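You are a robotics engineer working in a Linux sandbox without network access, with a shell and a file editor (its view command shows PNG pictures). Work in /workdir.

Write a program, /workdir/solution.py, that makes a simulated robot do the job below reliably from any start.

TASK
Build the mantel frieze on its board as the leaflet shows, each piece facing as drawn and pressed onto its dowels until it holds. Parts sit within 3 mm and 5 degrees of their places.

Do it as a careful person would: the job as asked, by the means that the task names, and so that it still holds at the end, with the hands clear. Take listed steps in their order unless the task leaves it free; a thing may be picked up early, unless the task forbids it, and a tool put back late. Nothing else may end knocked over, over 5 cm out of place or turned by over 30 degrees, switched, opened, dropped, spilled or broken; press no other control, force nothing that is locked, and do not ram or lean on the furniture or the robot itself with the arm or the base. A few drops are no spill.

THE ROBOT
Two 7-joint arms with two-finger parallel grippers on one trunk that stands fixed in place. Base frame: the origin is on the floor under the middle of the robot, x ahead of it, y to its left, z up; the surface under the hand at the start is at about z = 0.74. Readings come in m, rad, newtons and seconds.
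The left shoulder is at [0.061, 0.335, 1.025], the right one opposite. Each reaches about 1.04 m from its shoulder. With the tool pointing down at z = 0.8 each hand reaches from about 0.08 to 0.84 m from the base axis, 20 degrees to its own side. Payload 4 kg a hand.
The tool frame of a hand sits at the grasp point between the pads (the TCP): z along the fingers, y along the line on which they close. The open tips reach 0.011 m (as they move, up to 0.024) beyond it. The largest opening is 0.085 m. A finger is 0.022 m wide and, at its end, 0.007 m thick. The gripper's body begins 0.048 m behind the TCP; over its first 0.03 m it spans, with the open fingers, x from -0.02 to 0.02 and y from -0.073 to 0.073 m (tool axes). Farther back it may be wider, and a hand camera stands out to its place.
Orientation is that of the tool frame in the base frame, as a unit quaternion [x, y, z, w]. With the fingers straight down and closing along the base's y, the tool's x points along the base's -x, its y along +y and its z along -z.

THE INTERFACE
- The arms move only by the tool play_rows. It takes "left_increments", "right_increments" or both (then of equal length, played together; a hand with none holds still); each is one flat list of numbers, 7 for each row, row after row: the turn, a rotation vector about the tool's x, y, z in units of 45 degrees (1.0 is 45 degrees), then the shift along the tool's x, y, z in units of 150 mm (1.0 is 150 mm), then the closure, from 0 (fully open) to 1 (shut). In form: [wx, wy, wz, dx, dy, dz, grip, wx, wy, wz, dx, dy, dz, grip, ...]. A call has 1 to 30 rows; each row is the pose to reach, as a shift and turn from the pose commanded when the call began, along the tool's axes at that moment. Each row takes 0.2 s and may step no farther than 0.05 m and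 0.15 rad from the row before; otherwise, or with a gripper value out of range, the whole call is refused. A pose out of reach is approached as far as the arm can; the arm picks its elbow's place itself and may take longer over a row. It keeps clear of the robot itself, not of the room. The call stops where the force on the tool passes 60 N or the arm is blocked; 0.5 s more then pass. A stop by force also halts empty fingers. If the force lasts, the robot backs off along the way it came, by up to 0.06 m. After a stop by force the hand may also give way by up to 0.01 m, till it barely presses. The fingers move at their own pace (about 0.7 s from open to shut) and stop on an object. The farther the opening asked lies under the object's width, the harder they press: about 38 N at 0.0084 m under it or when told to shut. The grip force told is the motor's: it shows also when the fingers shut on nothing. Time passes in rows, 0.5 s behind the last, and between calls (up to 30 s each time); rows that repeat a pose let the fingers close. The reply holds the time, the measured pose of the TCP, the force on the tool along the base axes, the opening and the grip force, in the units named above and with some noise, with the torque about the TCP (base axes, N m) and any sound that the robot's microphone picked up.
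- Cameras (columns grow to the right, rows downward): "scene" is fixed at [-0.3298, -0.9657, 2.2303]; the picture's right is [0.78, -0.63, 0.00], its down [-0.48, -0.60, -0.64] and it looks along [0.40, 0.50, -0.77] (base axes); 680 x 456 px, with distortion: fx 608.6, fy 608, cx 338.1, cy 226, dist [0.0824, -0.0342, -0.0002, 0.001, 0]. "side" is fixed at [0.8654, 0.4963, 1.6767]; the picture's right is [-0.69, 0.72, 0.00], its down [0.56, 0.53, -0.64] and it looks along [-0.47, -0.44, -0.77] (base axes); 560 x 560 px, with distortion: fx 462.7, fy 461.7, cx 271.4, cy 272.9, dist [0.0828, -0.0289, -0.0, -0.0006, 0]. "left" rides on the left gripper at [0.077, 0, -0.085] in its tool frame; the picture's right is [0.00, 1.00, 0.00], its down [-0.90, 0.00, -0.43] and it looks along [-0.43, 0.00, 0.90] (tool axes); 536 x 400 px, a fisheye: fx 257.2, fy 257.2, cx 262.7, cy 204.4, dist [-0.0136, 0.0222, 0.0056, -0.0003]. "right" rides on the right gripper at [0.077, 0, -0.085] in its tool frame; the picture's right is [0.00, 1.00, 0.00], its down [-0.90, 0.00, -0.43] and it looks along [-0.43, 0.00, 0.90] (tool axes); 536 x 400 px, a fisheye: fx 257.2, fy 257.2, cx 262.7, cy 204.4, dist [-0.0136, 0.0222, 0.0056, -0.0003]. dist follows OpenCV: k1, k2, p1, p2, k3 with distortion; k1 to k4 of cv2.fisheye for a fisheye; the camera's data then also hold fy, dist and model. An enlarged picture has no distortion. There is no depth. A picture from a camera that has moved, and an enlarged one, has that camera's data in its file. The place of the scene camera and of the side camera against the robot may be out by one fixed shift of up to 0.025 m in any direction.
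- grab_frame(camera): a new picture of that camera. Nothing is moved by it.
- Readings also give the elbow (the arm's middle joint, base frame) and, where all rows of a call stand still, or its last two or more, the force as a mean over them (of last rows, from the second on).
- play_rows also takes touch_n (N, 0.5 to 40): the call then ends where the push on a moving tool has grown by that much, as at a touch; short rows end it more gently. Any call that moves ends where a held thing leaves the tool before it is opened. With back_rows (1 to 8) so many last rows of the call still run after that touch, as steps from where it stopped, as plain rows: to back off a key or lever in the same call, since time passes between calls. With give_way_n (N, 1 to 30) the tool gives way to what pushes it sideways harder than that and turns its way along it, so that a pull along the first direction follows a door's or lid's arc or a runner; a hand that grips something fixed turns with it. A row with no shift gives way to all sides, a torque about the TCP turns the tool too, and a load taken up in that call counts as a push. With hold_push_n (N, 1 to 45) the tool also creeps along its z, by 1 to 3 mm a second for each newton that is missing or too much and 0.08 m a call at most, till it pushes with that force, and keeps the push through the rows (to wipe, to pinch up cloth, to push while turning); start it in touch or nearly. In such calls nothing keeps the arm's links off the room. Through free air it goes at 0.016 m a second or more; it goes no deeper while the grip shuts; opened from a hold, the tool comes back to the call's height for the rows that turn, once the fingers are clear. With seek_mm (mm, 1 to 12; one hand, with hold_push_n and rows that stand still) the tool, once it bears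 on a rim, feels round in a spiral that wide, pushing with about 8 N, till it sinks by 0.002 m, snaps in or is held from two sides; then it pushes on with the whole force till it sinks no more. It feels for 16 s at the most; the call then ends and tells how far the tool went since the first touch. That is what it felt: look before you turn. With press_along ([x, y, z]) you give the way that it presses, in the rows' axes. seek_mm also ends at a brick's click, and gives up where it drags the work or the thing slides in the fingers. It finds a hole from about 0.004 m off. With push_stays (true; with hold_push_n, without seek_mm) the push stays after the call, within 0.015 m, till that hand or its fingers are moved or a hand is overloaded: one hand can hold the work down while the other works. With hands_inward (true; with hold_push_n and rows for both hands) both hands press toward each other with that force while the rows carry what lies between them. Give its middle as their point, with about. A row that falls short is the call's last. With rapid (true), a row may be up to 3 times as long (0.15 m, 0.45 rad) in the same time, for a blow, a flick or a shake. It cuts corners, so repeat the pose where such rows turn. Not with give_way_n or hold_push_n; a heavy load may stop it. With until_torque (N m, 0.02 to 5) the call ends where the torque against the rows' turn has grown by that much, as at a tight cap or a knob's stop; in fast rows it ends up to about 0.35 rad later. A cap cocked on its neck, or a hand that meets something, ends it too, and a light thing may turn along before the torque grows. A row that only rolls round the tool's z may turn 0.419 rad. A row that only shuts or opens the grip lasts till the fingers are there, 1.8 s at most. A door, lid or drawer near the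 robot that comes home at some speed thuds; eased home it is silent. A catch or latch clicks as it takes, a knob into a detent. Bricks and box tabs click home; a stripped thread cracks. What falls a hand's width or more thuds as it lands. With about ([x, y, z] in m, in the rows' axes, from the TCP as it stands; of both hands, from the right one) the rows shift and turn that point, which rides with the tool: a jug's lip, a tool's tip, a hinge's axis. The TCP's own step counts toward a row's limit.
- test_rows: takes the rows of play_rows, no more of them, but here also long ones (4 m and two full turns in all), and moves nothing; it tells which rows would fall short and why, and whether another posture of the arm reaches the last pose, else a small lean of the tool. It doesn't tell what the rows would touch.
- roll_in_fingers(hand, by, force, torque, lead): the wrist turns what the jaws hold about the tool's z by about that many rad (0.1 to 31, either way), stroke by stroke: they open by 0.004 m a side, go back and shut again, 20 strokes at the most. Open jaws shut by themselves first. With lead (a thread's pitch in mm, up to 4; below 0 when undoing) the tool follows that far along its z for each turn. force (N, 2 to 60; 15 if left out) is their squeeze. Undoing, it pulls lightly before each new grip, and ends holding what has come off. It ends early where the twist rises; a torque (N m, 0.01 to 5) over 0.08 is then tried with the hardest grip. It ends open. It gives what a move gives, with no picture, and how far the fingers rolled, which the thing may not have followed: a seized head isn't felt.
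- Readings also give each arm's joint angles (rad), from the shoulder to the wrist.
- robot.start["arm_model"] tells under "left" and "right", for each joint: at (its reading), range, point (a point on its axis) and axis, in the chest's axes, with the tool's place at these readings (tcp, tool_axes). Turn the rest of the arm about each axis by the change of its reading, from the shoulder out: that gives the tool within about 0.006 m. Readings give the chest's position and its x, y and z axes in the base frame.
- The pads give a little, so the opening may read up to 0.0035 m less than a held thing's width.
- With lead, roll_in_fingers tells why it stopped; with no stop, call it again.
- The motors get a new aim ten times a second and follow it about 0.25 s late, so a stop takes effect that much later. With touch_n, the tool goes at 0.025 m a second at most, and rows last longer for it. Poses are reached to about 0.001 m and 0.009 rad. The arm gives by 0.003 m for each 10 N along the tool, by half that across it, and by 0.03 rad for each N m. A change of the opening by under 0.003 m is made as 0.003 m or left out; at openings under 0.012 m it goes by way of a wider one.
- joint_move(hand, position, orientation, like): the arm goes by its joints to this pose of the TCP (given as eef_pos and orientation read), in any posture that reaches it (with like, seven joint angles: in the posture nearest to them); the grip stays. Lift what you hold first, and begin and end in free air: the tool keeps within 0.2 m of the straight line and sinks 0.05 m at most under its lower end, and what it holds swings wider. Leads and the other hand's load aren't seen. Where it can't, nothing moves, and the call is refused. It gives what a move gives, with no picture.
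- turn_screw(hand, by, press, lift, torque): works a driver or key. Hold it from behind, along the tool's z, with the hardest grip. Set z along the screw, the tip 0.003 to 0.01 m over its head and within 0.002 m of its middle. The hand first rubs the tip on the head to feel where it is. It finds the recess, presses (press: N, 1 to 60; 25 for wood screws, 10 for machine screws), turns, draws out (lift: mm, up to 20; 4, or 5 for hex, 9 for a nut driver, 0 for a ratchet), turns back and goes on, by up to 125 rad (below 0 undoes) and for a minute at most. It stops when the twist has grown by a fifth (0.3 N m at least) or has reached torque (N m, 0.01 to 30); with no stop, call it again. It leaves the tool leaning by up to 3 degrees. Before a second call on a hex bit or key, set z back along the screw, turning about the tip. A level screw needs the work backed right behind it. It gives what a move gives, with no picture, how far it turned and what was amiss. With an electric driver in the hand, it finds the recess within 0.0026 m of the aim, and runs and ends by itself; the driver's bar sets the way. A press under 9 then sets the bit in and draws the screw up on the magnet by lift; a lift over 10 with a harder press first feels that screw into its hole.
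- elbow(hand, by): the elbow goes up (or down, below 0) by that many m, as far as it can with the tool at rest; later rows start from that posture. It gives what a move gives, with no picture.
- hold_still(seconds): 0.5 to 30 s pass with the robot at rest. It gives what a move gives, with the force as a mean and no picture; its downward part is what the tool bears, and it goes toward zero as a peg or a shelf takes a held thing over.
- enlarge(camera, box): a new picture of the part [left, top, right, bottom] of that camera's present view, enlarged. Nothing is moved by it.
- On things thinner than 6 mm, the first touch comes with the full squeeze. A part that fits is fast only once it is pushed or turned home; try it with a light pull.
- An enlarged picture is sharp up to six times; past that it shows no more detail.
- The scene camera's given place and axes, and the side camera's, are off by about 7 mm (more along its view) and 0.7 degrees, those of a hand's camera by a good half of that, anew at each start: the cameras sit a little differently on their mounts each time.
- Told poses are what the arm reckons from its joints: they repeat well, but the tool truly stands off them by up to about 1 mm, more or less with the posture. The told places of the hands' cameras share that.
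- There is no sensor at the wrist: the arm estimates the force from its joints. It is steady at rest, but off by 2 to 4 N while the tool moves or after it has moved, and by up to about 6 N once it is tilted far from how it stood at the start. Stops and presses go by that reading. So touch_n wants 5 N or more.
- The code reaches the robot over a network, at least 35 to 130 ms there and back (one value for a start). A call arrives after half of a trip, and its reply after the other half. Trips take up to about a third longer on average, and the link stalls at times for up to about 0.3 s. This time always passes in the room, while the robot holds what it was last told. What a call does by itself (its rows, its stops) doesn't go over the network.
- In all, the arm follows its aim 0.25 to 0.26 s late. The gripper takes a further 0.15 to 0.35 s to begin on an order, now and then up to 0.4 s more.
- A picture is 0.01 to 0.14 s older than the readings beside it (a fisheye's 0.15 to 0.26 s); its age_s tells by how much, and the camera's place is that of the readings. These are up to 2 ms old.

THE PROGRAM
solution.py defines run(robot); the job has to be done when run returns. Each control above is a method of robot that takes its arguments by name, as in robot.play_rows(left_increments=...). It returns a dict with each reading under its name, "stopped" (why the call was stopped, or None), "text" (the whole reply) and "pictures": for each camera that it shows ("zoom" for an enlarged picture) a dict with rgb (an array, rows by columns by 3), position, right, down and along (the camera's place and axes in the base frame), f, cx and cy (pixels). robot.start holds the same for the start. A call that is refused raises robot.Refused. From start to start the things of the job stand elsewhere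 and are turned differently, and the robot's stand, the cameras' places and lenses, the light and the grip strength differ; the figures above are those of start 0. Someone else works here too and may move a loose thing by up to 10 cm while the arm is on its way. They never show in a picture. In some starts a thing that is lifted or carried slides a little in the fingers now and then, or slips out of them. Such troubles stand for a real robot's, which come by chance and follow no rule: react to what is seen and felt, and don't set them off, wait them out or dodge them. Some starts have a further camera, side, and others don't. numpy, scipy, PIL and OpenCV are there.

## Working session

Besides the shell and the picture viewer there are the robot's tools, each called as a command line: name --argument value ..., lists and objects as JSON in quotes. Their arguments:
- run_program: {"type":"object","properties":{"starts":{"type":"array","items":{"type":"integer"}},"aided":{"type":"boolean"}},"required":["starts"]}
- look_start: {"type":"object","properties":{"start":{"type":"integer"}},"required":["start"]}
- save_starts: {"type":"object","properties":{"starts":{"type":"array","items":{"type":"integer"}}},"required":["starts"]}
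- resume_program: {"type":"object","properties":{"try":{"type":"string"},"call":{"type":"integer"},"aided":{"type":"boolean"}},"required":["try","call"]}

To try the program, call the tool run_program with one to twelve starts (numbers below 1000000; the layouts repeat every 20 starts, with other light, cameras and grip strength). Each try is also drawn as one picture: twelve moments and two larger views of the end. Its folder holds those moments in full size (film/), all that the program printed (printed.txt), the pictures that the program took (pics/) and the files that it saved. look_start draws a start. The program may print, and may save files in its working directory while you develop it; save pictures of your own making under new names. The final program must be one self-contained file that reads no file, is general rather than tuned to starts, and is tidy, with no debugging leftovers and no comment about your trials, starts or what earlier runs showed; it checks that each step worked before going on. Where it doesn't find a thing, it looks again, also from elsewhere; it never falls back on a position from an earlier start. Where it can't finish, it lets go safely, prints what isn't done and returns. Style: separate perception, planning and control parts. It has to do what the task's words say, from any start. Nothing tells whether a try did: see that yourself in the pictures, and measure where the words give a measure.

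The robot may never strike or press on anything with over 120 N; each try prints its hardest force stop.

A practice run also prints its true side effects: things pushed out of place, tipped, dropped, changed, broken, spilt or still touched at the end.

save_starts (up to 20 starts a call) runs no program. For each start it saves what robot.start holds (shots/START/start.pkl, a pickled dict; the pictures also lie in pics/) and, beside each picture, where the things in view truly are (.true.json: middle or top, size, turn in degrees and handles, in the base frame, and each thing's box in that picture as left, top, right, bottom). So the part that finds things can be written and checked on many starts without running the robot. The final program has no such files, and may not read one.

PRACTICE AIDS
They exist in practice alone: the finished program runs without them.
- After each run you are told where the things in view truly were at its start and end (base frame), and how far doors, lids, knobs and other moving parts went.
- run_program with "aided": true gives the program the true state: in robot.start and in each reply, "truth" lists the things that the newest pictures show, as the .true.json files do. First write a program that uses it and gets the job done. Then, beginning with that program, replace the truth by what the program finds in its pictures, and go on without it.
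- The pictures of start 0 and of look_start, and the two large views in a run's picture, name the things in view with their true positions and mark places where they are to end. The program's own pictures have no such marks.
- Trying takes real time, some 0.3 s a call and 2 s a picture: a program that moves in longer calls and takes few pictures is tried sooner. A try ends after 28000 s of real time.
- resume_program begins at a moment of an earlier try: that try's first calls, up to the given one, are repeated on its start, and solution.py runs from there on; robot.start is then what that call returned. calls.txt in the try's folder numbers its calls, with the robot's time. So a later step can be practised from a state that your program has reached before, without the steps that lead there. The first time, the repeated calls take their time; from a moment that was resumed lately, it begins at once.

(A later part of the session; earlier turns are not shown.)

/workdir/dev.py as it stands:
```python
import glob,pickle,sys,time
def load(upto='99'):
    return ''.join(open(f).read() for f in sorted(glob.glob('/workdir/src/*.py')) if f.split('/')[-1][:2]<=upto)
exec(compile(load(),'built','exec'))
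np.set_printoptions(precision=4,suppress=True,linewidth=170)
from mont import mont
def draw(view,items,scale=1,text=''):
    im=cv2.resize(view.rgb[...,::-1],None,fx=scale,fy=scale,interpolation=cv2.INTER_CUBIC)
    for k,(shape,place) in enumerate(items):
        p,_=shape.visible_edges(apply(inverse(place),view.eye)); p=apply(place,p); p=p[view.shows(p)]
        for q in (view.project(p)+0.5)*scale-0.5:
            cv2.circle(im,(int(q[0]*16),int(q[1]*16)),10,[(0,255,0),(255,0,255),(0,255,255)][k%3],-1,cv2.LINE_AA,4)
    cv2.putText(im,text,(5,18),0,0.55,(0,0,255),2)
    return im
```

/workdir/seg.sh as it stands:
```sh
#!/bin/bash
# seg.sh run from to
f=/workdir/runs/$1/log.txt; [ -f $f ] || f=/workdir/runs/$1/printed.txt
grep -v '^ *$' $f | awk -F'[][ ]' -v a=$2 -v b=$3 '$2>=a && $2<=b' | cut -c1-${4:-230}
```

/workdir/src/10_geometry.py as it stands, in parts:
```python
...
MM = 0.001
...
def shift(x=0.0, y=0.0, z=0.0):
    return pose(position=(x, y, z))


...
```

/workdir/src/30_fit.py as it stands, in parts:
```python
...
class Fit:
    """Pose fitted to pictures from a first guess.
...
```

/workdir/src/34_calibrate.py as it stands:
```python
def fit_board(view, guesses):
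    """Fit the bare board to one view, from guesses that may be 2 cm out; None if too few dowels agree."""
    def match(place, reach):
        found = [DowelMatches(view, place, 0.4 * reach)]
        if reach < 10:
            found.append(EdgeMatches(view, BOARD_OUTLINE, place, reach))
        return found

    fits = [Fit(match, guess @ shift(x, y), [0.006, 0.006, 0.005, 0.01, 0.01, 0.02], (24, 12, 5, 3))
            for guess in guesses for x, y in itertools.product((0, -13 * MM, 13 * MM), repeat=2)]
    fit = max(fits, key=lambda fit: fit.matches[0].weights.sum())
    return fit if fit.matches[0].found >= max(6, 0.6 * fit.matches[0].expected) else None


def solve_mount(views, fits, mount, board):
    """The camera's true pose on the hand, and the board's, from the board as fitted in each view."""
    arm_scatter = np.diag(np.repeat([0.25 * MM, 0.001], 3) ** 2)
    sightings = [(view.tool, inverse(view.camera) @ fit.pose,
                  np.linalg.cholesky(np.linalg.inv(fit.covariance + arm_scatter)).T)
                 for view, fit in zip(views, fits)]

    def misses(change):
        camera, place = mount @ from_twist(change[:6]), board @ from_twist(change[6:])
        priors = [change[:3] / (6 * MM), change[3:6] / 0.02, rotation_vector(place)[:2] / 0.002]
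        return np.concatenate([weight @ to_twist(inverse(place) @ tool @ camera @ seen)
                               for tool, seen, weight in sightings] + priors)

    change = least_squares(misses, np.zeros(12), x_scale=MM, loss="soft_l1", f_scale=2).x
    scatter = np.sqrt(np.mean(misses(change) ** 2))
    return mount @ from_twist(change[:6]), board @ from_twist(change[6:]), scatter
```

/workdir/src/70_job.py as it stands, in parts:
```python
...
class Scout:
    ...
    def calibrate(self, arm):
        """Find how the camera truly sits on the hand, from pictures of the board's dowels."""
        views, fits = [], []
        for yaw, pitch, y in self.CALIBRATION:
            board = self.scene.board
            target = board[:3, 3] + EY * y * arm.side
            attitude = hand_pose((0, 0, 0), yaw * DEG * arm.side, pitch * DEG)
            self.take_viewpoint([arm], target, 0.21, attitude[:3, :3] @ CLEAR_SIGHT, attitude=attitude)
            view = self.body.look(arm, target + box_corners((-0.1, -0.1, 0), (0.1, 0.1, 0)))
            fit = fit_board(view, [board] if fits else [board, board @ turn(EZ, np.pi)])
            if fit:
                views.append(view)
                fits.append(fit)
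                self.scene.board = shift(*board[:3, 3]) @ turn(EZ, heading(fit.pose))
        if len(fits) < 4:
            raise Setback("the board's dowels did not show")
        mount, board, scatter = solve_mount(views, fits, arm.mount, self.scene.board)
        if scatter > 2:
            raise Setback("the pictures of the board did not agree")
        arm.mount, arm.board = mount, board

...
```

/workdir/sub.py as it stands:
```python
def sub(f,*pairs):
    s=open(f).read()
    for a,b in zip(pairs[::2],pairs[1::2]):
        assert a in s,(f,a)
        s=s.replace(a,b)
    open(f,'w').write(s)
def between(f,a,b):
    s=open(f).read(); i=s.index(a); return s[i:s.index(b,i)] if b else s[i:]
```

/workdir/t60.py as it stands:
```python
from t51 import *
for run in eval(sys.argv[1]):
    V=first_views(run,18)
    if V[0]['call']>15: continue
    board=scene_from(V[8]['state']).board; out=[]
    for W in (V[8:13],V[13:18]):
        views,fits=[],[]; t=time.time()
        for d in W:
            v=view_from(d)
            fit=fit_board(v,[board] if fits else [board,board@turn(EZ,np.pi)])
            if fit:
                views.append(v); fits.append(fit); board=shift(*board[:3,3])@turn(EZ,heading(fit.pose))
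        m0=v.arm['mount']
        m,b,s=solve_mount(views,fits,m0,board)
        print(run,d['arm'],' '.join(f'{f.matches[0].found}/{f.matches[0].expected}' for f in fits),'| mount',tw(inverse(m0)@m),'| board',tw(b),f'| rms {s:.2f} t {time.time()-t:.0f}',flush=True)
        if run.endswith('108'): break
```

```bash
cd /workdir; python3 - <<'E'
from sub import *
sub('src/34_calibrate.py',between('src/34_calibrate.py','    fits = [Fit(match','def solve_mount'),'''    fits = []
    for x, y, guess in itertools.product((0, -13 * MM, 13 * MM), (0, -13 * MM, 13 * MM), guesses):
        fits.append(Fit(match, guess @ shift(x, y), [0.006, 0.006, 0.005, 0.01, 0.01, 0.02], (24, 12, 5, 3)))
        if fits[-1].matches[0].found == fits[-1].matches[0].expected:
            break
    fit = max(fits, key=lambda fit: fit.matches[0].weights.sum())
    return fit if fit.matches[0].found >= max(6, 0.6 * fit.matches[0].expected) else None


''')
E
(python3 t60.py "['048_start108']+[r for r in runs() if r>='044'][0::2]" > /tmp/a.txt 2>&1 &) ; ./seg.sh 048_start113 700 900 250
```

```text
[700 1308s 961] == checkpoint tall block
[702 1311s 963] refresh [0, 0, 0, 0, 0, 1, 1] tall0(0.415,-0.304,120) 0.11
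[702 1311s 964] MOVE tall block left w48 tilt 10/10 to [0.661 0.13  0.758] slot q [-1.161  0.332 -0.504]
[704 1318s 966]    ROUTE gap [10 10 10 10 10 10 10 10 10 10 10 10 10 10 10 10 10 10 10 10 10 10 10 10 10 10 10 10 10 10 10  9  0]
[707 1327s 971] track True 0.87 -0.1 -1.4 0.2 0.0 -0.0 -0.2
[711 1333s 973]   picked w47.9 [ 0.2  0.5 -1.4]
[714 1339s 978]   held 0.95 slide -0.5 0.1 2.1 0.1 2.6 -0.0 | at 2.7 0.9 45.9 0.1 -2.5 -0.0 |  B 0.4 -0.7 0.3 0.0 0.0 -0.0
[717 1342s 982]   held 0.96 slide -0.1 -0.0 0.0 0.1 -0.1 0.0 | at 2.6 -0.3 11.1 -0.2 0.2 0.3 |  B 0.5 -0.4 0.3 -0.0 0.0 -0.1
[721 1348s 990]   slide STUCK  791.0:-4,1,11 786.1:1,1,3
[722 1348s 992]   held 0.86 slide 0.7 0.1 -0.1 0.1 -2.5 -0.3 | at -0.4 -0.3 1.7 -0.2 1.9 0.1 |  B 0.6 -0.5 0.2 -0.0 0.0 -0.1
[722 1348s 992]   release 
[732 1363s 1000]    ! None snap
[733 1364s 1001]   push True left tilt 0 z0 816.0  816.9:-2,-0,6 816.8:-3,1,13 816.6:-5,2,18 815.9:-5,3,24
[733 1364s 1001] == checkpoint cornice
[738 1376s 1008] refresh [0, 0, 0, 0, 0, 0, 1] corn0(0.470,-0.024,1) 1.79
[740 1382s 1011] profile corn0(0.470,-0.024,1) 1.79 share 1.00
[740 1382s 1011] MOVE cornice right w30 tilt 0/0 to [ 0.683 -0.051  0.758] slot q [-1.164  0.972 -1.094]
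[743 1390s 1015] track True 0.83 0.1 -1.9 0.4 0.0 0.0 -0.0
[747 1396s 1018]   picked w29.9 [-0.8  0.8 -6.3]
[748 1398s 1019]    ! stopped in row 6 (right hand): the held thing left the tool; the commanded pose is now the measured one None
[748 1398s 1019] SETBACK the cornice slipped out of the fingers [0.0, 0.0]
[754 1412s 1027] refresh [0, 0, 0, 0, 0, 0, 1] corn0(0.469,-0.022,-0) 1.78
[754 1412s 1027] == checkpoint cornice
[756 1415s 1030] refresh [0, 0, 0, 0, 0, 0, 1] corn0(0.469,-0.022,-0) 1.79
[760 1428s 1036] profile corn0(0.469,-0.022,-0) 1.79 share 1.00
[760 1428s 1036] MOVE cornice right w30 tilt 0/0 to [ 0.683 -0.051  0.758] slot q [-1.084  0.848 -0.904]
[763 1436s 1041] track True 0.83 -0.2 -1.9 0.3 0.0 0.0 0.1
[767 1442s 1043]   picked w29.9 [-0.3  0.  -5.4]
[768 1444s 1044]    ! stopped in row 4 (right hand): the held thing left the tool; the commanded pose is now the measured one None
[768 1444s 1044] SETBACK the cornice slipped out of the fingers [0.0, 0.0]
[774 1458s 1052] refresh [0, 0, 0, 0, 0, 0, 1] corn1(0.491,-0.022,-0) 1.05
[774 1458s 1059] fresh edge corn0(0.468,-0.021,-180) 0.00
[782 1484s 1143]   window [ 0.4677 -0.2365  0.7643] 0.62 0.638 472.7 -22.8 754.7 0.4 66.0 0.1
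[782 1484s 1143] SEARCH [776, 780, 782] 6 (0.468, -0.236, 0.764) (0.0, -1.0, 0.0) -> corn1(0.496,-0.023,-0) 0.64 ASKEW z0.765 up[-0.91  0.01  0.41]
[786 1524s 1157] == checkpoint cornice
[786 1524s 1163] HANDOVER corn1(0.497,-0.023,-0) 0.64 ASKEW z0.765 up[-0.91  0.    0.41] ('left', 'w52/30', '533.6 14.1 892.2 56.3 16.1 -111.4', 'holds', '-17.9 -11.0 26.0 -75.7 58.1 -58.1', '|', '0.0 21.4 44.1 110.4 110.4 -29.6', 'to', '429.0 -78.0 
[789 1537s 1168] track True 0.62 -2.0 -0.6 -0.5 0.0 1.9 -0.1
[792 1543s 1171] SETBACK the fingers did not close on the cornice as they should [46.2, 0.0]
[792 1543s 1171]   release 
[799 1558s 1178] refresh [0, 0, 0, 0, 0, 0, 1] corn1(0.494,-0.020,0) 0.97
[799 1558s 1183] fresh edge corn0(0.527,-0.026,-180) 0.00
[810 1593s 1268]   window [ 0.5285 -0.2406  0.7643] 0.62 0.750 472.9 -22.8 754.1 0.3 66.1 0.0
[810 1593s 1268] SEARCH [804, 808, 810] 6 (0.528, -0.241, 0.764) (0.01, -1.0, 0.0) -> corn1(0.497,-0.023,-0) 0.75 ASKEW z0.765 up[-0.91  0.    0.41]
[814 1634s 1283] == checkpoint cornice
[814 1634s 1290] HANDOVER corn1(0.497,-0.023,-0) 0.75 ASKEW z0.764 up[-0.91  0.    0.4 ] ('right', 'w52/30', '533.6 -14.1 892.2 -56.3 16.1 111.4', 'holds', '-21.8 12.1 26.0 75.7 58.1 58.1', '|', '0.0 -21.4 44.1 -110.4 -110.4 -29.6', 'to', '414.0 -3.0
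[819 1655s 1298] track True 0.59 -2.2 0.7 -0.1 -0.1 1.7 0.0
[822 1660s 1300] SETBACK the fingers did not close on the cornice as they should [54.4, 44.9]
[822 1660s 1300]   release 
[829 1676s 1307] refresh [0, 0, 0, 0, 0, 0, 1] corn1(0.494,-0.022,-0) 0.80
[829 1676s 1314] fresh edge corn0(0.467,-0.025,-180) 0.00
[837 1701s 1394]   window [ 0.4689 -0.2397  0.7643] 0.65 0.652 473.0 -22.9 754.9 0.3 65.6 0.1
[837 1701s 1394] SEARCH [831, 835, 837] 6 (0.469, -0.24, 0.764) (0.01, -1.0, 0.0) -> corn1(0.497,-0.023,-0) 0.65 ASKEW z0.766 up[-0.91  0.    0.41]
[841 1742s 1406] == checkpoint cornice
[841 1742s 1413] HANDOVER corn1(0.497,-0.023,-0) 0.65 ASKEW z0.765 up[-0.91  0.    0.41] ('left', 'w52/30', '533.6 14.1 892.2 56.3 16.1 -111.4', 'holds', '-21.8 -18.3 26.0 61.5 80.2 80.2', '|', '0.0 14.5 44.0 110.4 110.4 -29.6', 'to', '429.0 -78.0 73
[844 1756s 1417] track True 0.64 -1.7 0.0 -0.7 0.1 1.4 -0.1
[847 1761s 1419] SETBACK the fingers did not close on the cornice as they should [44.9, 53.0]
[847 1761s 1419]   release 
[854 1777s 1426] refresh [0, 0, 0, 0, 0, 0, 1] corn1(0.495,-0.019,-0) 0.74
[854 1777s 1432] fresh edge corn0(0.467,-0.023,-180) 0.00
[861 1796s 1519]   window [ 0.4672 -0.2381  0.7643] 0.65 1.027 474.0 -22.8 754.3 0.1 64.7 0.0
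[861 1796s 1519] SEARCH [857, 859, 861] 6 (0.467, -0.238, 0.764) (0.0, -1.0, 0.0) -> corn1(0.498,-0.023,-0) 1.03 ASKEW z0.765 up[-0.9   0.    0.43]
[866 1838s 1532] == checkpoint cornice
[866 1838s 1538] HANDOVER corn1(0.498,-0.023,-0) 1.03 ASKEW z0.765 up[-0.9   0.    0.43] ('right', 'w52/30', '533.6 -14.1 892.2 -56.3 16.1 111.4', 'holds', '-21.8 18.3 26.0 -61.5 80.2 -80.2', '|', '0.0 -14.5 44.0 -110.4 -110.4 -29.6', 'to', '429.0 -7
[872 1864s 1545] track True 0.62 -3.0 -0.1 -1.0 -0.1 2.2 0.1
[875 1870s 1547] SETBACK the fingers did not close on the cornice as they should [53.0, 43.9]
[875 1870s 1547]   release 
[883 1892s 1555] refresh [0, 0, 0, 0, 0, 0, 1] corn1(0.493,-0.020,-0) 0.85
[883 1892s 1560] fresh edge corn0(0.524,-0.023,-180) 0.00
[891 1916s 1637]   window [ 0.5243 -0.2383  0.7643] 0.63 0.754 473.1 -22.7 754.8 0.3 65.8 0.1
[891 1916s 1637] SEARCH [885, 889, 891] 6 (0.524, -0.238, 0.764) (0.0, -1.0, 0.0) -> corn1(0.497,-0.023,-0) 0.75 ASKEW z0.765 up[-0.91  0.01  0.41]
[895 1957s 1647] == checkpoint cornice
[895 1957s 1653] HANDOVER corn1(0.497,-0.023,-0) 0.75 ASKEW z0.765 up[-0.91  0.    0.41] ('left', 'w52/30', '530.7 14.1 890.2 46.6 27.2 -127.3', 'holds', '-16.8 -20.5 26.0 47.3 95.9 95.9', '|', '0.0 14.5 44.0 110.4 110.4 -29.6', 'to', '429.0 -78.0 73
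[898 1970s 1657] track True 0.65 -2.3 0.0 -0.7 0.0 1.7 -0.0
```

```bash
cd /workdir; sed -n 285,670p src/70_job.py
```

```text
        self.scout.make_ready(arm)
        arm.opening = min(width + FINGER_SLACK, MAX_OPENING)
        self.scout.go(arm, self.over(tool))

    def grasp(self, arm, piece, tool, width):
        self.body.glide(arm, tool, step=0.005, touch_n=9)
        if np.linalg.norm(arm.pose[:3, 3] - tool[:3, 3]) > 3 * MM:
            self.planner.failures.append((arm, tool))
            raise Setback(f"the fingers met something on their way to the {piece.kind.name}")
        self.body.set_fingers(arm, 0.0)
        if not -3.5 * MM < arm.width - width < 2 * MM:
            self.planner.failures.append((arm, tool))
            raise Setback(f"the fingers did not close on the {piece.kind.name} as they should")
        arm.load, arm.hold, arm.load_width = piece, inverse(piece.pose) @ tool, width

    def check_load(self, arm):
        arm.load.pose = arm.pose @ inverse(arm.hold)
        if arm.width < arm.load_width - 4.5 * MM:
            raise Setback(f"the {arm.load.kind.name} slipped in the fingers")

    def pick(self, move):
        arm, piece = move.arm, move.piece
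        grip = inverse(piece.pose) @ move.start @ move.hold
        self.approach(arm, piece.pose @ grip, move.width)
        if not track(self.scene, self.body.look_ahead(arm, self.CLOSE), piece):
            raise Setback(f"the {piece.kind.name} is not where it was")
        piece.pose = piece.pose @ grip @ inverse(move.hold)
        self.body.glide(arm, self.over(piece.pose @ move.hold), rest=0)
        self.grasp(arm, piece, piece.pose @ move.hold, move.width)
        piece.askew = False
        self.body.glide(arm, shift(z=self.HOVER) @ arm.aim, step=0.012, rest=0)
        self.check_load(arm)

    def ease_off(self, arm):
        """Take back the part of a downward move that only loaded the arm."""
        overtravel = arm.pose[2, 3] - arm.aim[2, 3]
        if overtravel > 1.5 * MM:
            self.body.glide(arm, shift(z=overtravel - 0.5 * MM) @ arm.aim, rest=0)

    def release(self, arm):
        """Open the fingers a little, and draw them up off the piece."""
        arm.load = None
        self.body.set_fingers(arm, arm.width + FINGER_SLACK)
        self.body.glide(arm, self.over(arm.aim), step=0.012, rest=0)

    def sight_load(self, arm, at_board, observer=None, may_have_slid=False):
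        """Measure the load's pose, and the board's beside it; returns the arm's own view."""
        scene, piece = self.scene, arm.load
        self.check_load(arm)
        views = [self.body.look_ahead(arm, self.CLOSE)]
        tool = views[0].tool
        if at_board:
            scene.set_board(board_in_view(scene, views[0], arm.board, piece.middle))
        if observer:
            end = piece.middle + piece.pose[:3, 1] * 0.19 * np.sign(piece.pose[1, 1] * observer.side)
            view = self.body.look(observer, end + box_corners((-0.06, -0.06, -0.05), (0.06, 0.06, 0.03)))
            views.append(tied_to_board(scene, view, observer.board, end))
        fit = locate_held(scene, views, piece, tool, may_have_slid)
        if fit.support < FOUND and not may_have_slid:
            fit = locate_held(scene, views, piece, tool, True)
        if fit.support < FOUND:
            raise Setback(f"the {piece.kind.name} does not lie in the fingers as it should")
        piece.pose, arm.hold = fit.pose, inverse(fit.pose) @ tool
        return views[0]

    def carry(self, arm, goal):
        self.scout.go(arm, goal @ arm.hold)
        self.check_load(arm)

    def shift_load(self, arm, goal, **options):
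        """A short move that takes the load from its measured pose to the goal."""
        self.body.glide(arm, goal @ inverse(arm.load.pose) @ arm.aim, step=0.008, **options)
        self.check_load(arm)

    def set_down(self, arm, goal):
        piece = arm.load
        self.carry(arm, shift(z=self.HOVER) @ goal)
        self.sight_load(arm, False, may_have_slid=True)
        self.shift_load(arm, shift(z=self.HOVER) @ goal, rest=0)
        self.shift_load(arm, shift(z=-1 * MM) @ goal, touch_n=8)
        if piece.middle[2] - apply(goal, piece.kind.middle)[2] > 5 * MM:
            self.scene.blocked.append((goal, piece.kind.boxes))
            self.scene.is_stale = True
            raise Setback(f"something is in the way under the {piece.kind.name}")
        piece.pose = shift(*(piece.middle - apply(goal, piece.kind.middle))[:2]) @ goal
        self.release(arm)

    def pass_on(self, move):
        """Carry the load to where the other hand takes it, and draw back."""
        giver, taker, piece = move.arm, move.onward.arm, move.piece
        self.carry(giver, move.goal)
        self.sight_load(giver, False, may_have_slid=True)
        tool = piece.pose @ move.onward.hold
        self.scout.make_ready(taker)
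        taker.opening = min(move.onward.width + FINGER_SLACK, MAX_OPENING)
        self.scout.go(taker, tool @ STAND_OFF)
        try:
            self.body.glide(taker, tool @ shift(z=-self.HOVER), rest=0)
            self.grasp(taker, piece, tool, move.onward.width)
        finally:
            idle = giver if taker.load else taker
            idle.load = None
            self.body.set_fingers(idle, max(idle.opening, idle.width + FINGER_SLACK))
            self.body.glide(idle, idle.aim @ STAND_OFF, step=0.012)
        self.scout.park(giver)

    def empty(self, arm):
        """Get rid of whatever is between the fingers: a load is left on a free part of the table."""
        piece = arm.load
        if piece:
            self.body.set_fingers(arm, 0.0)
            piece.pose = arm.pose @ inverse(arm.hold)
            if arm.width > 6 * MM:
                self.scout.make_ready(arm)
                goal = self.planner.resting_place(arm)
                if goal is not None:
                    self.scout.go(arm, shift(z=self.HOVER) @ goal @ arm.hold, 0.01)
                self.body.glide(arm, shift(z=-self.HOVER - 0.015) @ arm.aim, step=0.005, touch_n=7)
                piece.pose = arm.pose @ inverse(arm.hold)
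            arm.load = None
        if arm.opening == 0 and arm.width > 3 * MM:
            self.release(arm)

    def hole_offsets(self, piece, place):
        """How far the piece's holes stand from where they would be at that place, in its axes."""
        holes = np.c_[piece.kind.holes * MM, np.zeros(len(piece.kind.holes))]
        return apply(inverse(place) @ piece.pose, holes) - holes

    def line_up(self, arm, goal, observer):
        """Bring the holes of the load, which has just been sighted, to where they are at the goal."""
        for _ in range(3):
            self.shift_load(arm, goal)
            if not observer:
                return
            self.sight_load(arm, True, observer)
            if np.abs(self.hole_offsets(arm.load, goal)[:, :2]).max() < 0.6 * MM:
                return

    def slide_on(self, arm, goal):
        """Lower the load onto its dowels.  Where it sticks, give way to the side and wriggle it."""
        tare, tool = arm.force, shift(z=-1 * MM) @ goal @ inverse(arm.load.pose) @ arm.aim
        self.body.glide(arm, tool, step=0.008, touch_n=14, pressing=True)
        for radius in (0.5 * MM, 1.0 * MM):
            height = arm.pose[2, 3] - tool[2, 3]
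            if height < self.SEATED + 1 * MM:
                break
            middle = shift(*(arm.force - tare)[:2] * self.GIVE, max(height - 6.5 * MM, 0)) @ tool
            wriggle = [shift(*point) @ middle for point in circle(radius, 6)]
            self.body.play(arm, [middle, *wriggle, middle, middle], pressing=True)
        self.ease_off(arm)
        self.check_load(arm)

    def insert(self, move):
        """Bring the load over its dowels by eye, and slide it onto them."""
        scene, arm, piece = self.scene, move.arm, move.arm.load
        kind, place = piece.kind, inverse(scene.board) @ move.goal

        def over(height, aside=0.0):
            return scene.board @ shift(x=aside * kind.away, z=height) @ place

        beside = [other.kind.high[2] for other in scene.placed if abs(other.slot[0, 3] - place[0, 3]) < 0.045]
        clear = max(beside, default=DOWEL_HEIGHT * MM) + 0.014
        self.carry(arm, over(clear, self.ASIDE))
        observer = self.body.other(arm) if kind.is_long else None
        if observer:
            end = apply(over(0.02), (0, 0.2 * observer.side * np.sign(move.goal[1, 1]), 0))
            self.scout.take_viewpoint([observer], end, 0.19, (0.3 * -kind.away, -0.6 * observer.side, -1))
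        self.sight_load(arm, True, observer, may_have_slid=True)
        self.shift_load(arm, over(clear, self.ASIDE), rest=0)
        self.shift_load(arm, over(self.OVER_DOWELS, self.ASIDE), touch_n=10)
        if self.hole_offsets(piece, over(self.OVER_DOWELS))[:, 2].min() > 5 * MM:
            raise Setback(f"the {kind.name} met something on its way down to the dowels")
        self.sight_load(arm, True, observer)
        self.body.snapped = False
        for _ in range(4):
            if self.planner.clearance(arm, over(0)[None])[0] < -0.5 * MM:
                raise Setback(f"the {kind.name} has slid too far in the fingers")
            self.line_up(arm, over(self.OVER_DOWELS), observer)
            self.slide_on(arm, over(0))
            if self.is_seated(arm, place, observer) or not self.draw_off(arm, place, observer):
                break
        else:
            self.planner.failures.append((arm, over(0) @ arm.hold))
            raise Setback(f"the {kind.name} does not go onto its dowels")
        piece.slot, piece.pose = move.slot, scene.board @ move.slot
        self.release(arm)

    def is_seated(self, arm, place, observer):
        """Whether the load sits low on the dowels of this place on the board."""
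        if self.body.snapped:
            return True
        self.sight_load(arm, True, observer)
        offsets = np.abs(self.hole_offsets(arm.load, self.scene.board @ place)).max(0)
        return self.body.snapped or (offsets[2] < self.SEATED and offsets[:2].max() < 4 * MM)

    def draw_off(self, arm, place, observer):
        """Raise the load just clear of its dowels.  If it clings to them, lower it and return False."""
        height = self.hole_offsets(arm.load, self.scene.board @ place)[:, 2].min()
        self.body.glide(arm, shift(z=np.clip(self.OVER_DOWELS - height, 2 * MM, 6 * MM)) @ arm.aim)
        view = self.sight_load(arm, True, observer)
        height = self.hole_offsets(arm.load, self.scene.board @ place)[:, 2].min()
        rise = board_rise(self.scene, view, arm.board, arm.load.middle, height)
        clings = rise > 2.5 * MM or height - rise < self.SEATED
        if clings:
            self.body.glide(arm, shift(z=-max(rise, 0)) @ arm.pose, step=0.002, pressing=True)
        return not clings

    def point_at(self, arm, tool):
        """Shut the fingers in free air, and bring them just over this pose."""
        self.scout.make_ready(arm)
        if arm.opening > 0:
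            self.body.glide(arm, self.planner.clear_above(arm), rest=0)
            self.body.set_fingers(arm, 0.0)
        self.scout.go(arm, shift(z=0.008) @ tool)

    def drag(self, piece):
        """Bear lightly on a piece that cannot be gripped where it lies, and slide it over the table."""
        choice = self.planner.drag(piece)
        if choice is None:
            raise Setback(f"there is no way to bring the {piece.kind.name} to its place")
        arm, tool, way = choice
        self.point_at(arm, tool)
        self.body.glide(arm, shift(z=-0.008) @ tool, step=0.004, touch_n=6)
        bearing = shift(z=-2.5 * MM) @ arm.pose
        stroke = straight(bearing, way @ bearing, 0.006)
        self.body.play(arm, [bearing, bearing, *stroke, stroke[-1]], pressing=True)
        self.body.glide(arm, shift(z=self.HOVER) @ arm.aim, step=0.012)
        piece.pose = way @ piece.pose

    def push(self, arm, tool):
        """Bear down at this pose with growing force; True if the piece is heard or felt to be home."""
        body = self.body
        body.glide(arm, shift(z=4 * MM) @ tool)
        tare, force = arm.force, np.zeros(3)
        lean_on = np.array([0, 0, -3.0 * MM])
        while body.glide(arm, shift(*lean_on) @ tool, step=0.004, pressing=True) and not body.snapped:
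            force = arm.force - tare
            if force[2] > self.PRESS_FORCE or lean_on[2] < -0.04:
                break
            deeper = np.clip((self.PRESS_FORCE + 3 - force[2]) * 0.4, 2, 5) * MM
            lean_on += np.r_[force[:2] * self.GIVE, -deeper]
        is_down = force[2] > self.PRESS_FORCE and abs(arm.pose[2, 3] - tool[2, 3]) < 2.5 * MM
        body.glide(arm, shift(z=0.012) @ tool, step=0.01, rest=1)
        return is_down or body.snapped

    def press(self, piece):
        """Press a piece that sits on its dowels: in the middle, and if need be toward its ends."""
        reach = 0.8 * np.abs(piece.kind.holes).max(0) * MM
        is_home = []
        for offset in (0 * reach, reach, -reach):
            choice = None if self.body.snapped else self.planner.press_pose(piece, offset)
            if choice:
                self.point_at(*choice)
                is_home.append(self.push(*choice))
        piece.holds = self.body.snapped or any(is_home[-1:])
        if not piece.holds:
            piece.slot = None
            raise Setback(f"the {piece.kind.name} does not go home")


# ======================================================================================
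# The job
# ======================================================================================

class Job:
    """Works through the leaflet, one step at a time, and recovers from setbacks."""

    PATIENCE = 30       # steps for one piece

    def __init__(self, robot):
        self.body, self.scene = Body(robot), Scene()
        self.planner = Planner(self.scene, self.body.arms)
        self.scout = Scout(self.body, self.scene, self.planner)
        self.handler = Handler(self.body, self.scene, self.planner, self.scout)
        self.focus = np.array([0.5, 0.0, 0.75])     # where a piece was last taken or left
        self.piece = None                           # the piece in work

    def missing(self):
        """The kinds of the pieces that do not yet hold on the board, in the leaflet's order."""
        done = [piece.kind for piece in self.scene.pieces if piece.holds]
        return [kind for kind in LEAFLET_ORDER for _ in range(len(kind.slots) - done.count(kind))]

    def move_one(self, kind):
        """Bring a piece of this kind onto its dowels or one stage nearer to them, or make room for it."""
        piece = self.scout.find(kind, self.focus)
        if piece is None:
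            raise GiveUp(f"no {kind.name} is to be found")
        self.focus = piece.middle
        move = self.planner.next_move(piece) or self.planner.handover(piece) or self.make_room(piece)
        self.piece = move.piece if move else piece
        if move is None:
            self.handler.drag(piece)
            return
        self.handler.pick(move)
        if move.onward:
            self.handler.pass_on(move)
            move = move.onward
        if move.slot is None:
            self.handler.set_down(move.arm, move.goal)
            self.focus = piece.middle
        else:
            self.handler.insert(move)

    def make_room(self, piece):
        """A move that takes a neighbour away from a piece that the fingers cannot get at, or None."""
        for neighbour in self.planner.crowding(piece):
            for other in [neighbour] if neighbour.askew else self.scout.inspect(neighbour):
                move = self.planner.move_aside(other, piece)
                if move:
                    return move
        return None

    def recover(self):
        """After a setback: empty the hands, and look for the piece that was in work."""
        for arm in self.body.arms:
            self.handler.empty(arm)
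        piece, self.piece = self.piece, None
        if piece and piece.slot is None:
            self.focus = piece.middle
            self.scout.seek(piece)

    def step(self, attempt):
        unpressed = [piece for piece in self.scene.placed if not piece.holds]
        if self.scene.table_outline is None:
            self.scout.take_bearings(np.array([0.02, 0.02, -0.01]) * (attempt % 4))
        elif unpressed:
            self.piece = unpressed[0]
            self.handler.press(self.piece)
        elif self.scene.is_stale:
            self.scout.survey_again((0, 0, 0))
        else:
            self.move_one(self.missing()[0])
        self.piece = None

    def fit_next(self):
        """Work on until one more piece holds."""
        count, trouble = len(self.missing()), None
        for attempt in range(self.PATIENCE):
            try:
                if trouble:
                    self.recover()
                self.step(attempt)
                trouble = None
            except TROUBLES as setback:
                trouble = setback
            if len(self.missing()) < count:
                return
        raise GiveUp(trouble or f"the {self.missing()[0].name} gets no nearer to its place")

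    def build(self):
        """Fit every piece, look the whole over, and tell how it stands."""
        while self.missing():
            self.fit_next()
        try:
            doubted = ", ".join(piece.kind.name for piece in self.scout.review())
        except TROUBLES as setback:
            return f"Every piece was pressed home, but a last look failed: {setback}."
        if doubted:
            return f"Every piece was pressed home, but a last look did not show these in place: {doubted}."
        return "The frieze is built: every piece holds, and is seen in its place."

    def clear_hands(self):
        for arm in sorted(self.body.arms, key=lambda arm: arm.load is None):
            for _ in range(3):
                try:
                    self.handler.empty(arm)
                    self.scout.park(arm)
                    break
                except TROUBLES as setback:
                    print(f"While clearing the hands: {setback}.")


def run(robot):
    job = Job(robot)
    try:
        print(job.build())
    except GiveUp as reason:
        missing = ", ".join(kind.name for kind in job.missing())
        print(f"Not finished: {reason}. Still to be fitted: {missing}.")
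    job.clear_hands()
```

```bash
cd /workdir; ./seg.sh 048_start113 900 1600 330 | grep -v -E "window|fresh edge|refresh|checkpoint|SEARCH|release|track" | cut -c1-200 | awk 'NR<12 || NR>36'; python3 rv.py 048_start113 "[782,786,789,799,819,844]" 1
```

```text
[901 1975s 1659] SETBACK the fingers did not close on the cornice as they should [46.9, 51.7]
[920 2054s 1783] HANDOVER corn1(0.497,-0.022,-0) 1.01 ASKEW z0.764 up[-0.91  0.    0.42] ('left', 'w52/30', '530.7 14.1 890.2 46.6 27.2 -127.3', 'holds', '-16.8 -20.5 26.0 -83.1 41.0 -41.0', '|', '0.0
[926 2073s 1790] SETBACK the fingers did not close on the cornice as they should [47.6, 51.7]
[948 2170s 1937] HANDOVER corn1(0.497,-0.023,-0) 0.65 ASKEW z0.764 up[-0.91  0.    0.42] ('left', 'w52/30', '533.6 14.1 892.2 56.3 16.1 -111.4', 'holds', '-17.9 -11.0 26.0 -75.7 58.1 -58.1', '|', '0.0
[954 2190s 1944] SETBACK the fingers did not close on the cornice as they should [45.9, 51.7]
[973 2269s 2083] HANDOVER corn1(0.497,-0.023,-0) 1.07 ASKEW z0.765 up[-0.91  0.    0.42] ('right', 'w52/30', '533.6 -14.1 892.2 -56.3 16.1 111.4', 'holds', '-21.8 12.1 26.0 75.7 58.1 58.1', '|', '0.0 
[981 2295s 2091] SETBACK the fingers did not close on the cornice as they should [53.7, 44.5]
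[1000 2379s 2209] HANDOVER corn1(0.498,-0.022,-0) 0.66 ASKEW z0.765 up[-0.9   0.    0.44] ('left', 'w52/30', '533.6 14.1 892.2 56.3 16.1 -111.4', 'holds', '-21.8 -18.3 26.0 61.5 80.2 80.2', '|', '0.0 
[1007 2404s 2215] SETBACK the fingers did not close on the cornice as they should [43.9, 52.7]
[1030 2502s 2324] HANDOVER corn1(0.498,-0.023,-0) 0.61 ASKEW z0.765 up[-0.9   0.    0.44] ('left', 'w52/30', '506.4 15.4 893.4 10.6 54.9 -69.4', 'holds', '-19.7 19.0 26.0 -69.3 69.3 -69.3', '|', '0.0 
[1036 2521s 2329] SETBACK the fingers did not close on the cornice as they should [43.9, 52.7]
[1394 3942s 4001] SETBACK the fingers did not close on the cornice as they should [51.3, 44.9]
[1413 4026s 4113] HANDOVER corn1(0.498,-0.023,-0) 0.68 ASKEW z0.765 up[-0.9   0.    0.43] ('right', 'w52/30', '530.7 -14.1 890.2 -46.6 27.2 127.3', 'holds', '-22.2 17.0 26.0 -47.3 95.9 -95.9', '|', '0
[1421 4053s 4124] SETBACK the fingers did not close on the cornice as they should [51.3, 43.9]
[1440 4135s 4243] HANDOVER corn1(0.497,-0.022,-0) 0.71 ASKEW z0.765 up[-0.91  0.    0.42] ('left', 'w52/30', '530.7 14.1 890.2 46.6 27.2 -127.3', 'holds', '-13.7 -10.5 26.0 -83.1 41.0 -41.0', '|', '0.
[1447 4156s 4250]    ! stopped in row 3 (left hand): the held thing left the tool; the commanded pose is now the measured one None
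[1447 4156s 4250] SETBACK the cornice slipped out of the fingers [4.1, 51.3]
[1449 4159s 4252]    ! stopped in row 5 (left hand): the held thing left the tool; the commanded pose is now the measured one None
[1449 4159s 4252] SETBACK the left hand did not get to its pose [0.0, 51.3]
[1482 4266s 4303] profile corn0(0.455,-0.021,-0) 1.78 share 1.00
[1482 4266s 4303] MOVE cornice right w30 tilt 0/0 to [ 0.683 -0.051  0.758] slot q [-1.311  0.375 -0.724]
[1490 4285s 4311]   picked w29.9 [ 0.7  0.7 -5.4]
[1495 4294s 4321]   held 0.70 slide -0.5 0.2 -0.7 -0.0 -0.0 -0.2 | at 1.9 -0.4 48.2 -0.4 0.1 -0.2 |  B 0.9 -1.0 -0.3 0.0 0.0 -0.0 B 0.8 -0.6 0.4 0.1 0.1 -0.0
[1499 4300s 4327]   held 0.71 slide 0.2 0.0 0.7 -0.2 0.0 0.1 | at 2.9 -0.1 8.9 0.1 -0.1 -0.3 |  B 0.7 -1.0 -0.3 -0.0 0.0 -0.0 B 0.5 -0.8 0.2 0.0 0.0 -0.0
[1502 4302s 4331]   held 0.72 slide -0.3 0.0 0.0 0.1 -0.1 0.0 | at -0.4 0.4 10.9 -0.4 0.2 0.1 |  B 0.6 -0.8 -0.2 -0.0 0.1 -0.1 B 0.3 -1.0 0.2 0.0 0.0 -0.0
[1505 4304s 4335]   held 0.70 slide -0.2 0.0 0.2 -0.1 0.0 0.0 | at 0.1 -0.8 10.3 0.1 -0.1 0.1 |  B 0.9 -0.8 -0.2 -0.0 0.0 -0.1 B 0.2 -1.0 0.0 0.0 0.0 -0.0
[1508 4306s 4339]   held 0.71 slide 0.1 0.0 0.0 -0.0 -0.1 0.0 | at -0.5 -0.2 10.6 0.1 -0.0 0.0 |  B 0.7 -1.1 -0.3 -0.0 0.0 -0.0 B 0.1 -1.0 -0.0 0.0 0.0 -0.0
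[1510 4308s 4342]   slide   809.5:-1,-1,-0
[1512 4308s 4344]   held 0.73 slide 0.1 0.0 -0.3 0.1 -0.2 0.0 | at 0.0 -0.3 1.0 -0.1 0.0 0.1 |  B 0.6 -0.9 0.0 -0.0 0.1 -0.1 B 0.4 -0.8 0.2 0.1 0.0 -0.0
[1524 4328s 4355]    ! None snap
[1525 4330s 4356]   push True right tilt 0 z0 834.1  834.9:0,1,7 834.8:-2,-1,14 834.7:-2,-0,19 833.7:-4,-1,25
[1537 4360s 4372]   review True groo 0.06 0.88 1.86 0.1 -0.1 -0.1 -0.2 0.2 -0.1
[1537 4360s 4372]   review True groo 0.18 0.88 0.89 -0.4 0.3 0.6 0.6 -0.4 0.1
[1537 4360s 4372]   review True groo -0.06 0.83 2.11 0.1 0.0 -0.2 0.2 0.2 0.0
[1537 4360s 4372]   review True groo -0.18 0.83 0.90 0.1 0.1 -0.1 0.3 0.7 0.2
[1537 4360s 4372]   review True rose 0.0 0.80 1.96 0.0 -0.0 0.3 -0.1 -0.1 -0.3
[1537 4360s 4373]   review True rose 0.12 0.83 1.41 0.0 -0.0 0.4 -0.1 -0.0 0.1
[1537 4360s 4373]   review True rose -0.12 0.86 1.34 0.0 0.0 0.4 0.0 0.0 -0.0
[1537 4360s 4373]   review True dark 0.0 0.72 3.27 0.2 0.0 0.2 0.0 -0.6 -0.0
[1537 4360s 4373]   review True toot 0.18 0.67 0.55 0.4 -0.0 0.2 -0.1 -1.4 -0.1
[1537 4360s 4373]   review True toot 0.06 0.77 0.80 0.4 0.1 0.2 0.2 -1.2 -0.3
[1537 4360s 4373]   review True toot -0.06 0.74 0.74 0.3 -0.1 0.2 -0.2 -1.0 0.1
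[1537 4360s 4373]   review True toot -0.18 0.64 0.45 0.4 0.1 -0.1 0.9 -1.3 0.1
[1537 4360s 4373]   review True roun 0.0 0.93 1.29 -0.4 0.0 0.3 -0.1 1.0 -0.0
[1537 4360s 4373]   review True tall -0.18 0.95 0.17 0.2 -0.0 0.4 0.1 -0.9 0.1
[1537 4360s 4373]   review True tall -0.06 0.90 0.54 -0.2 0.1 -0.1 0.2 0.4 0.1
[1537 4360s 4373]   review True tall 0.06 0.91 0.39 -0.1 -0.1 -0.1 -0.1 0.3 0.0
[1537 4360s 4373]   review True tall 0.18 0.86 0.18 0.3 -0.1 0.1 -0.2 -0.8 -0.1
[1537 4360s 4373]   review True corn 0.0 0.86 5.57 -0.1 -0.0 -0.1 -0.0 0.1 0.0
```

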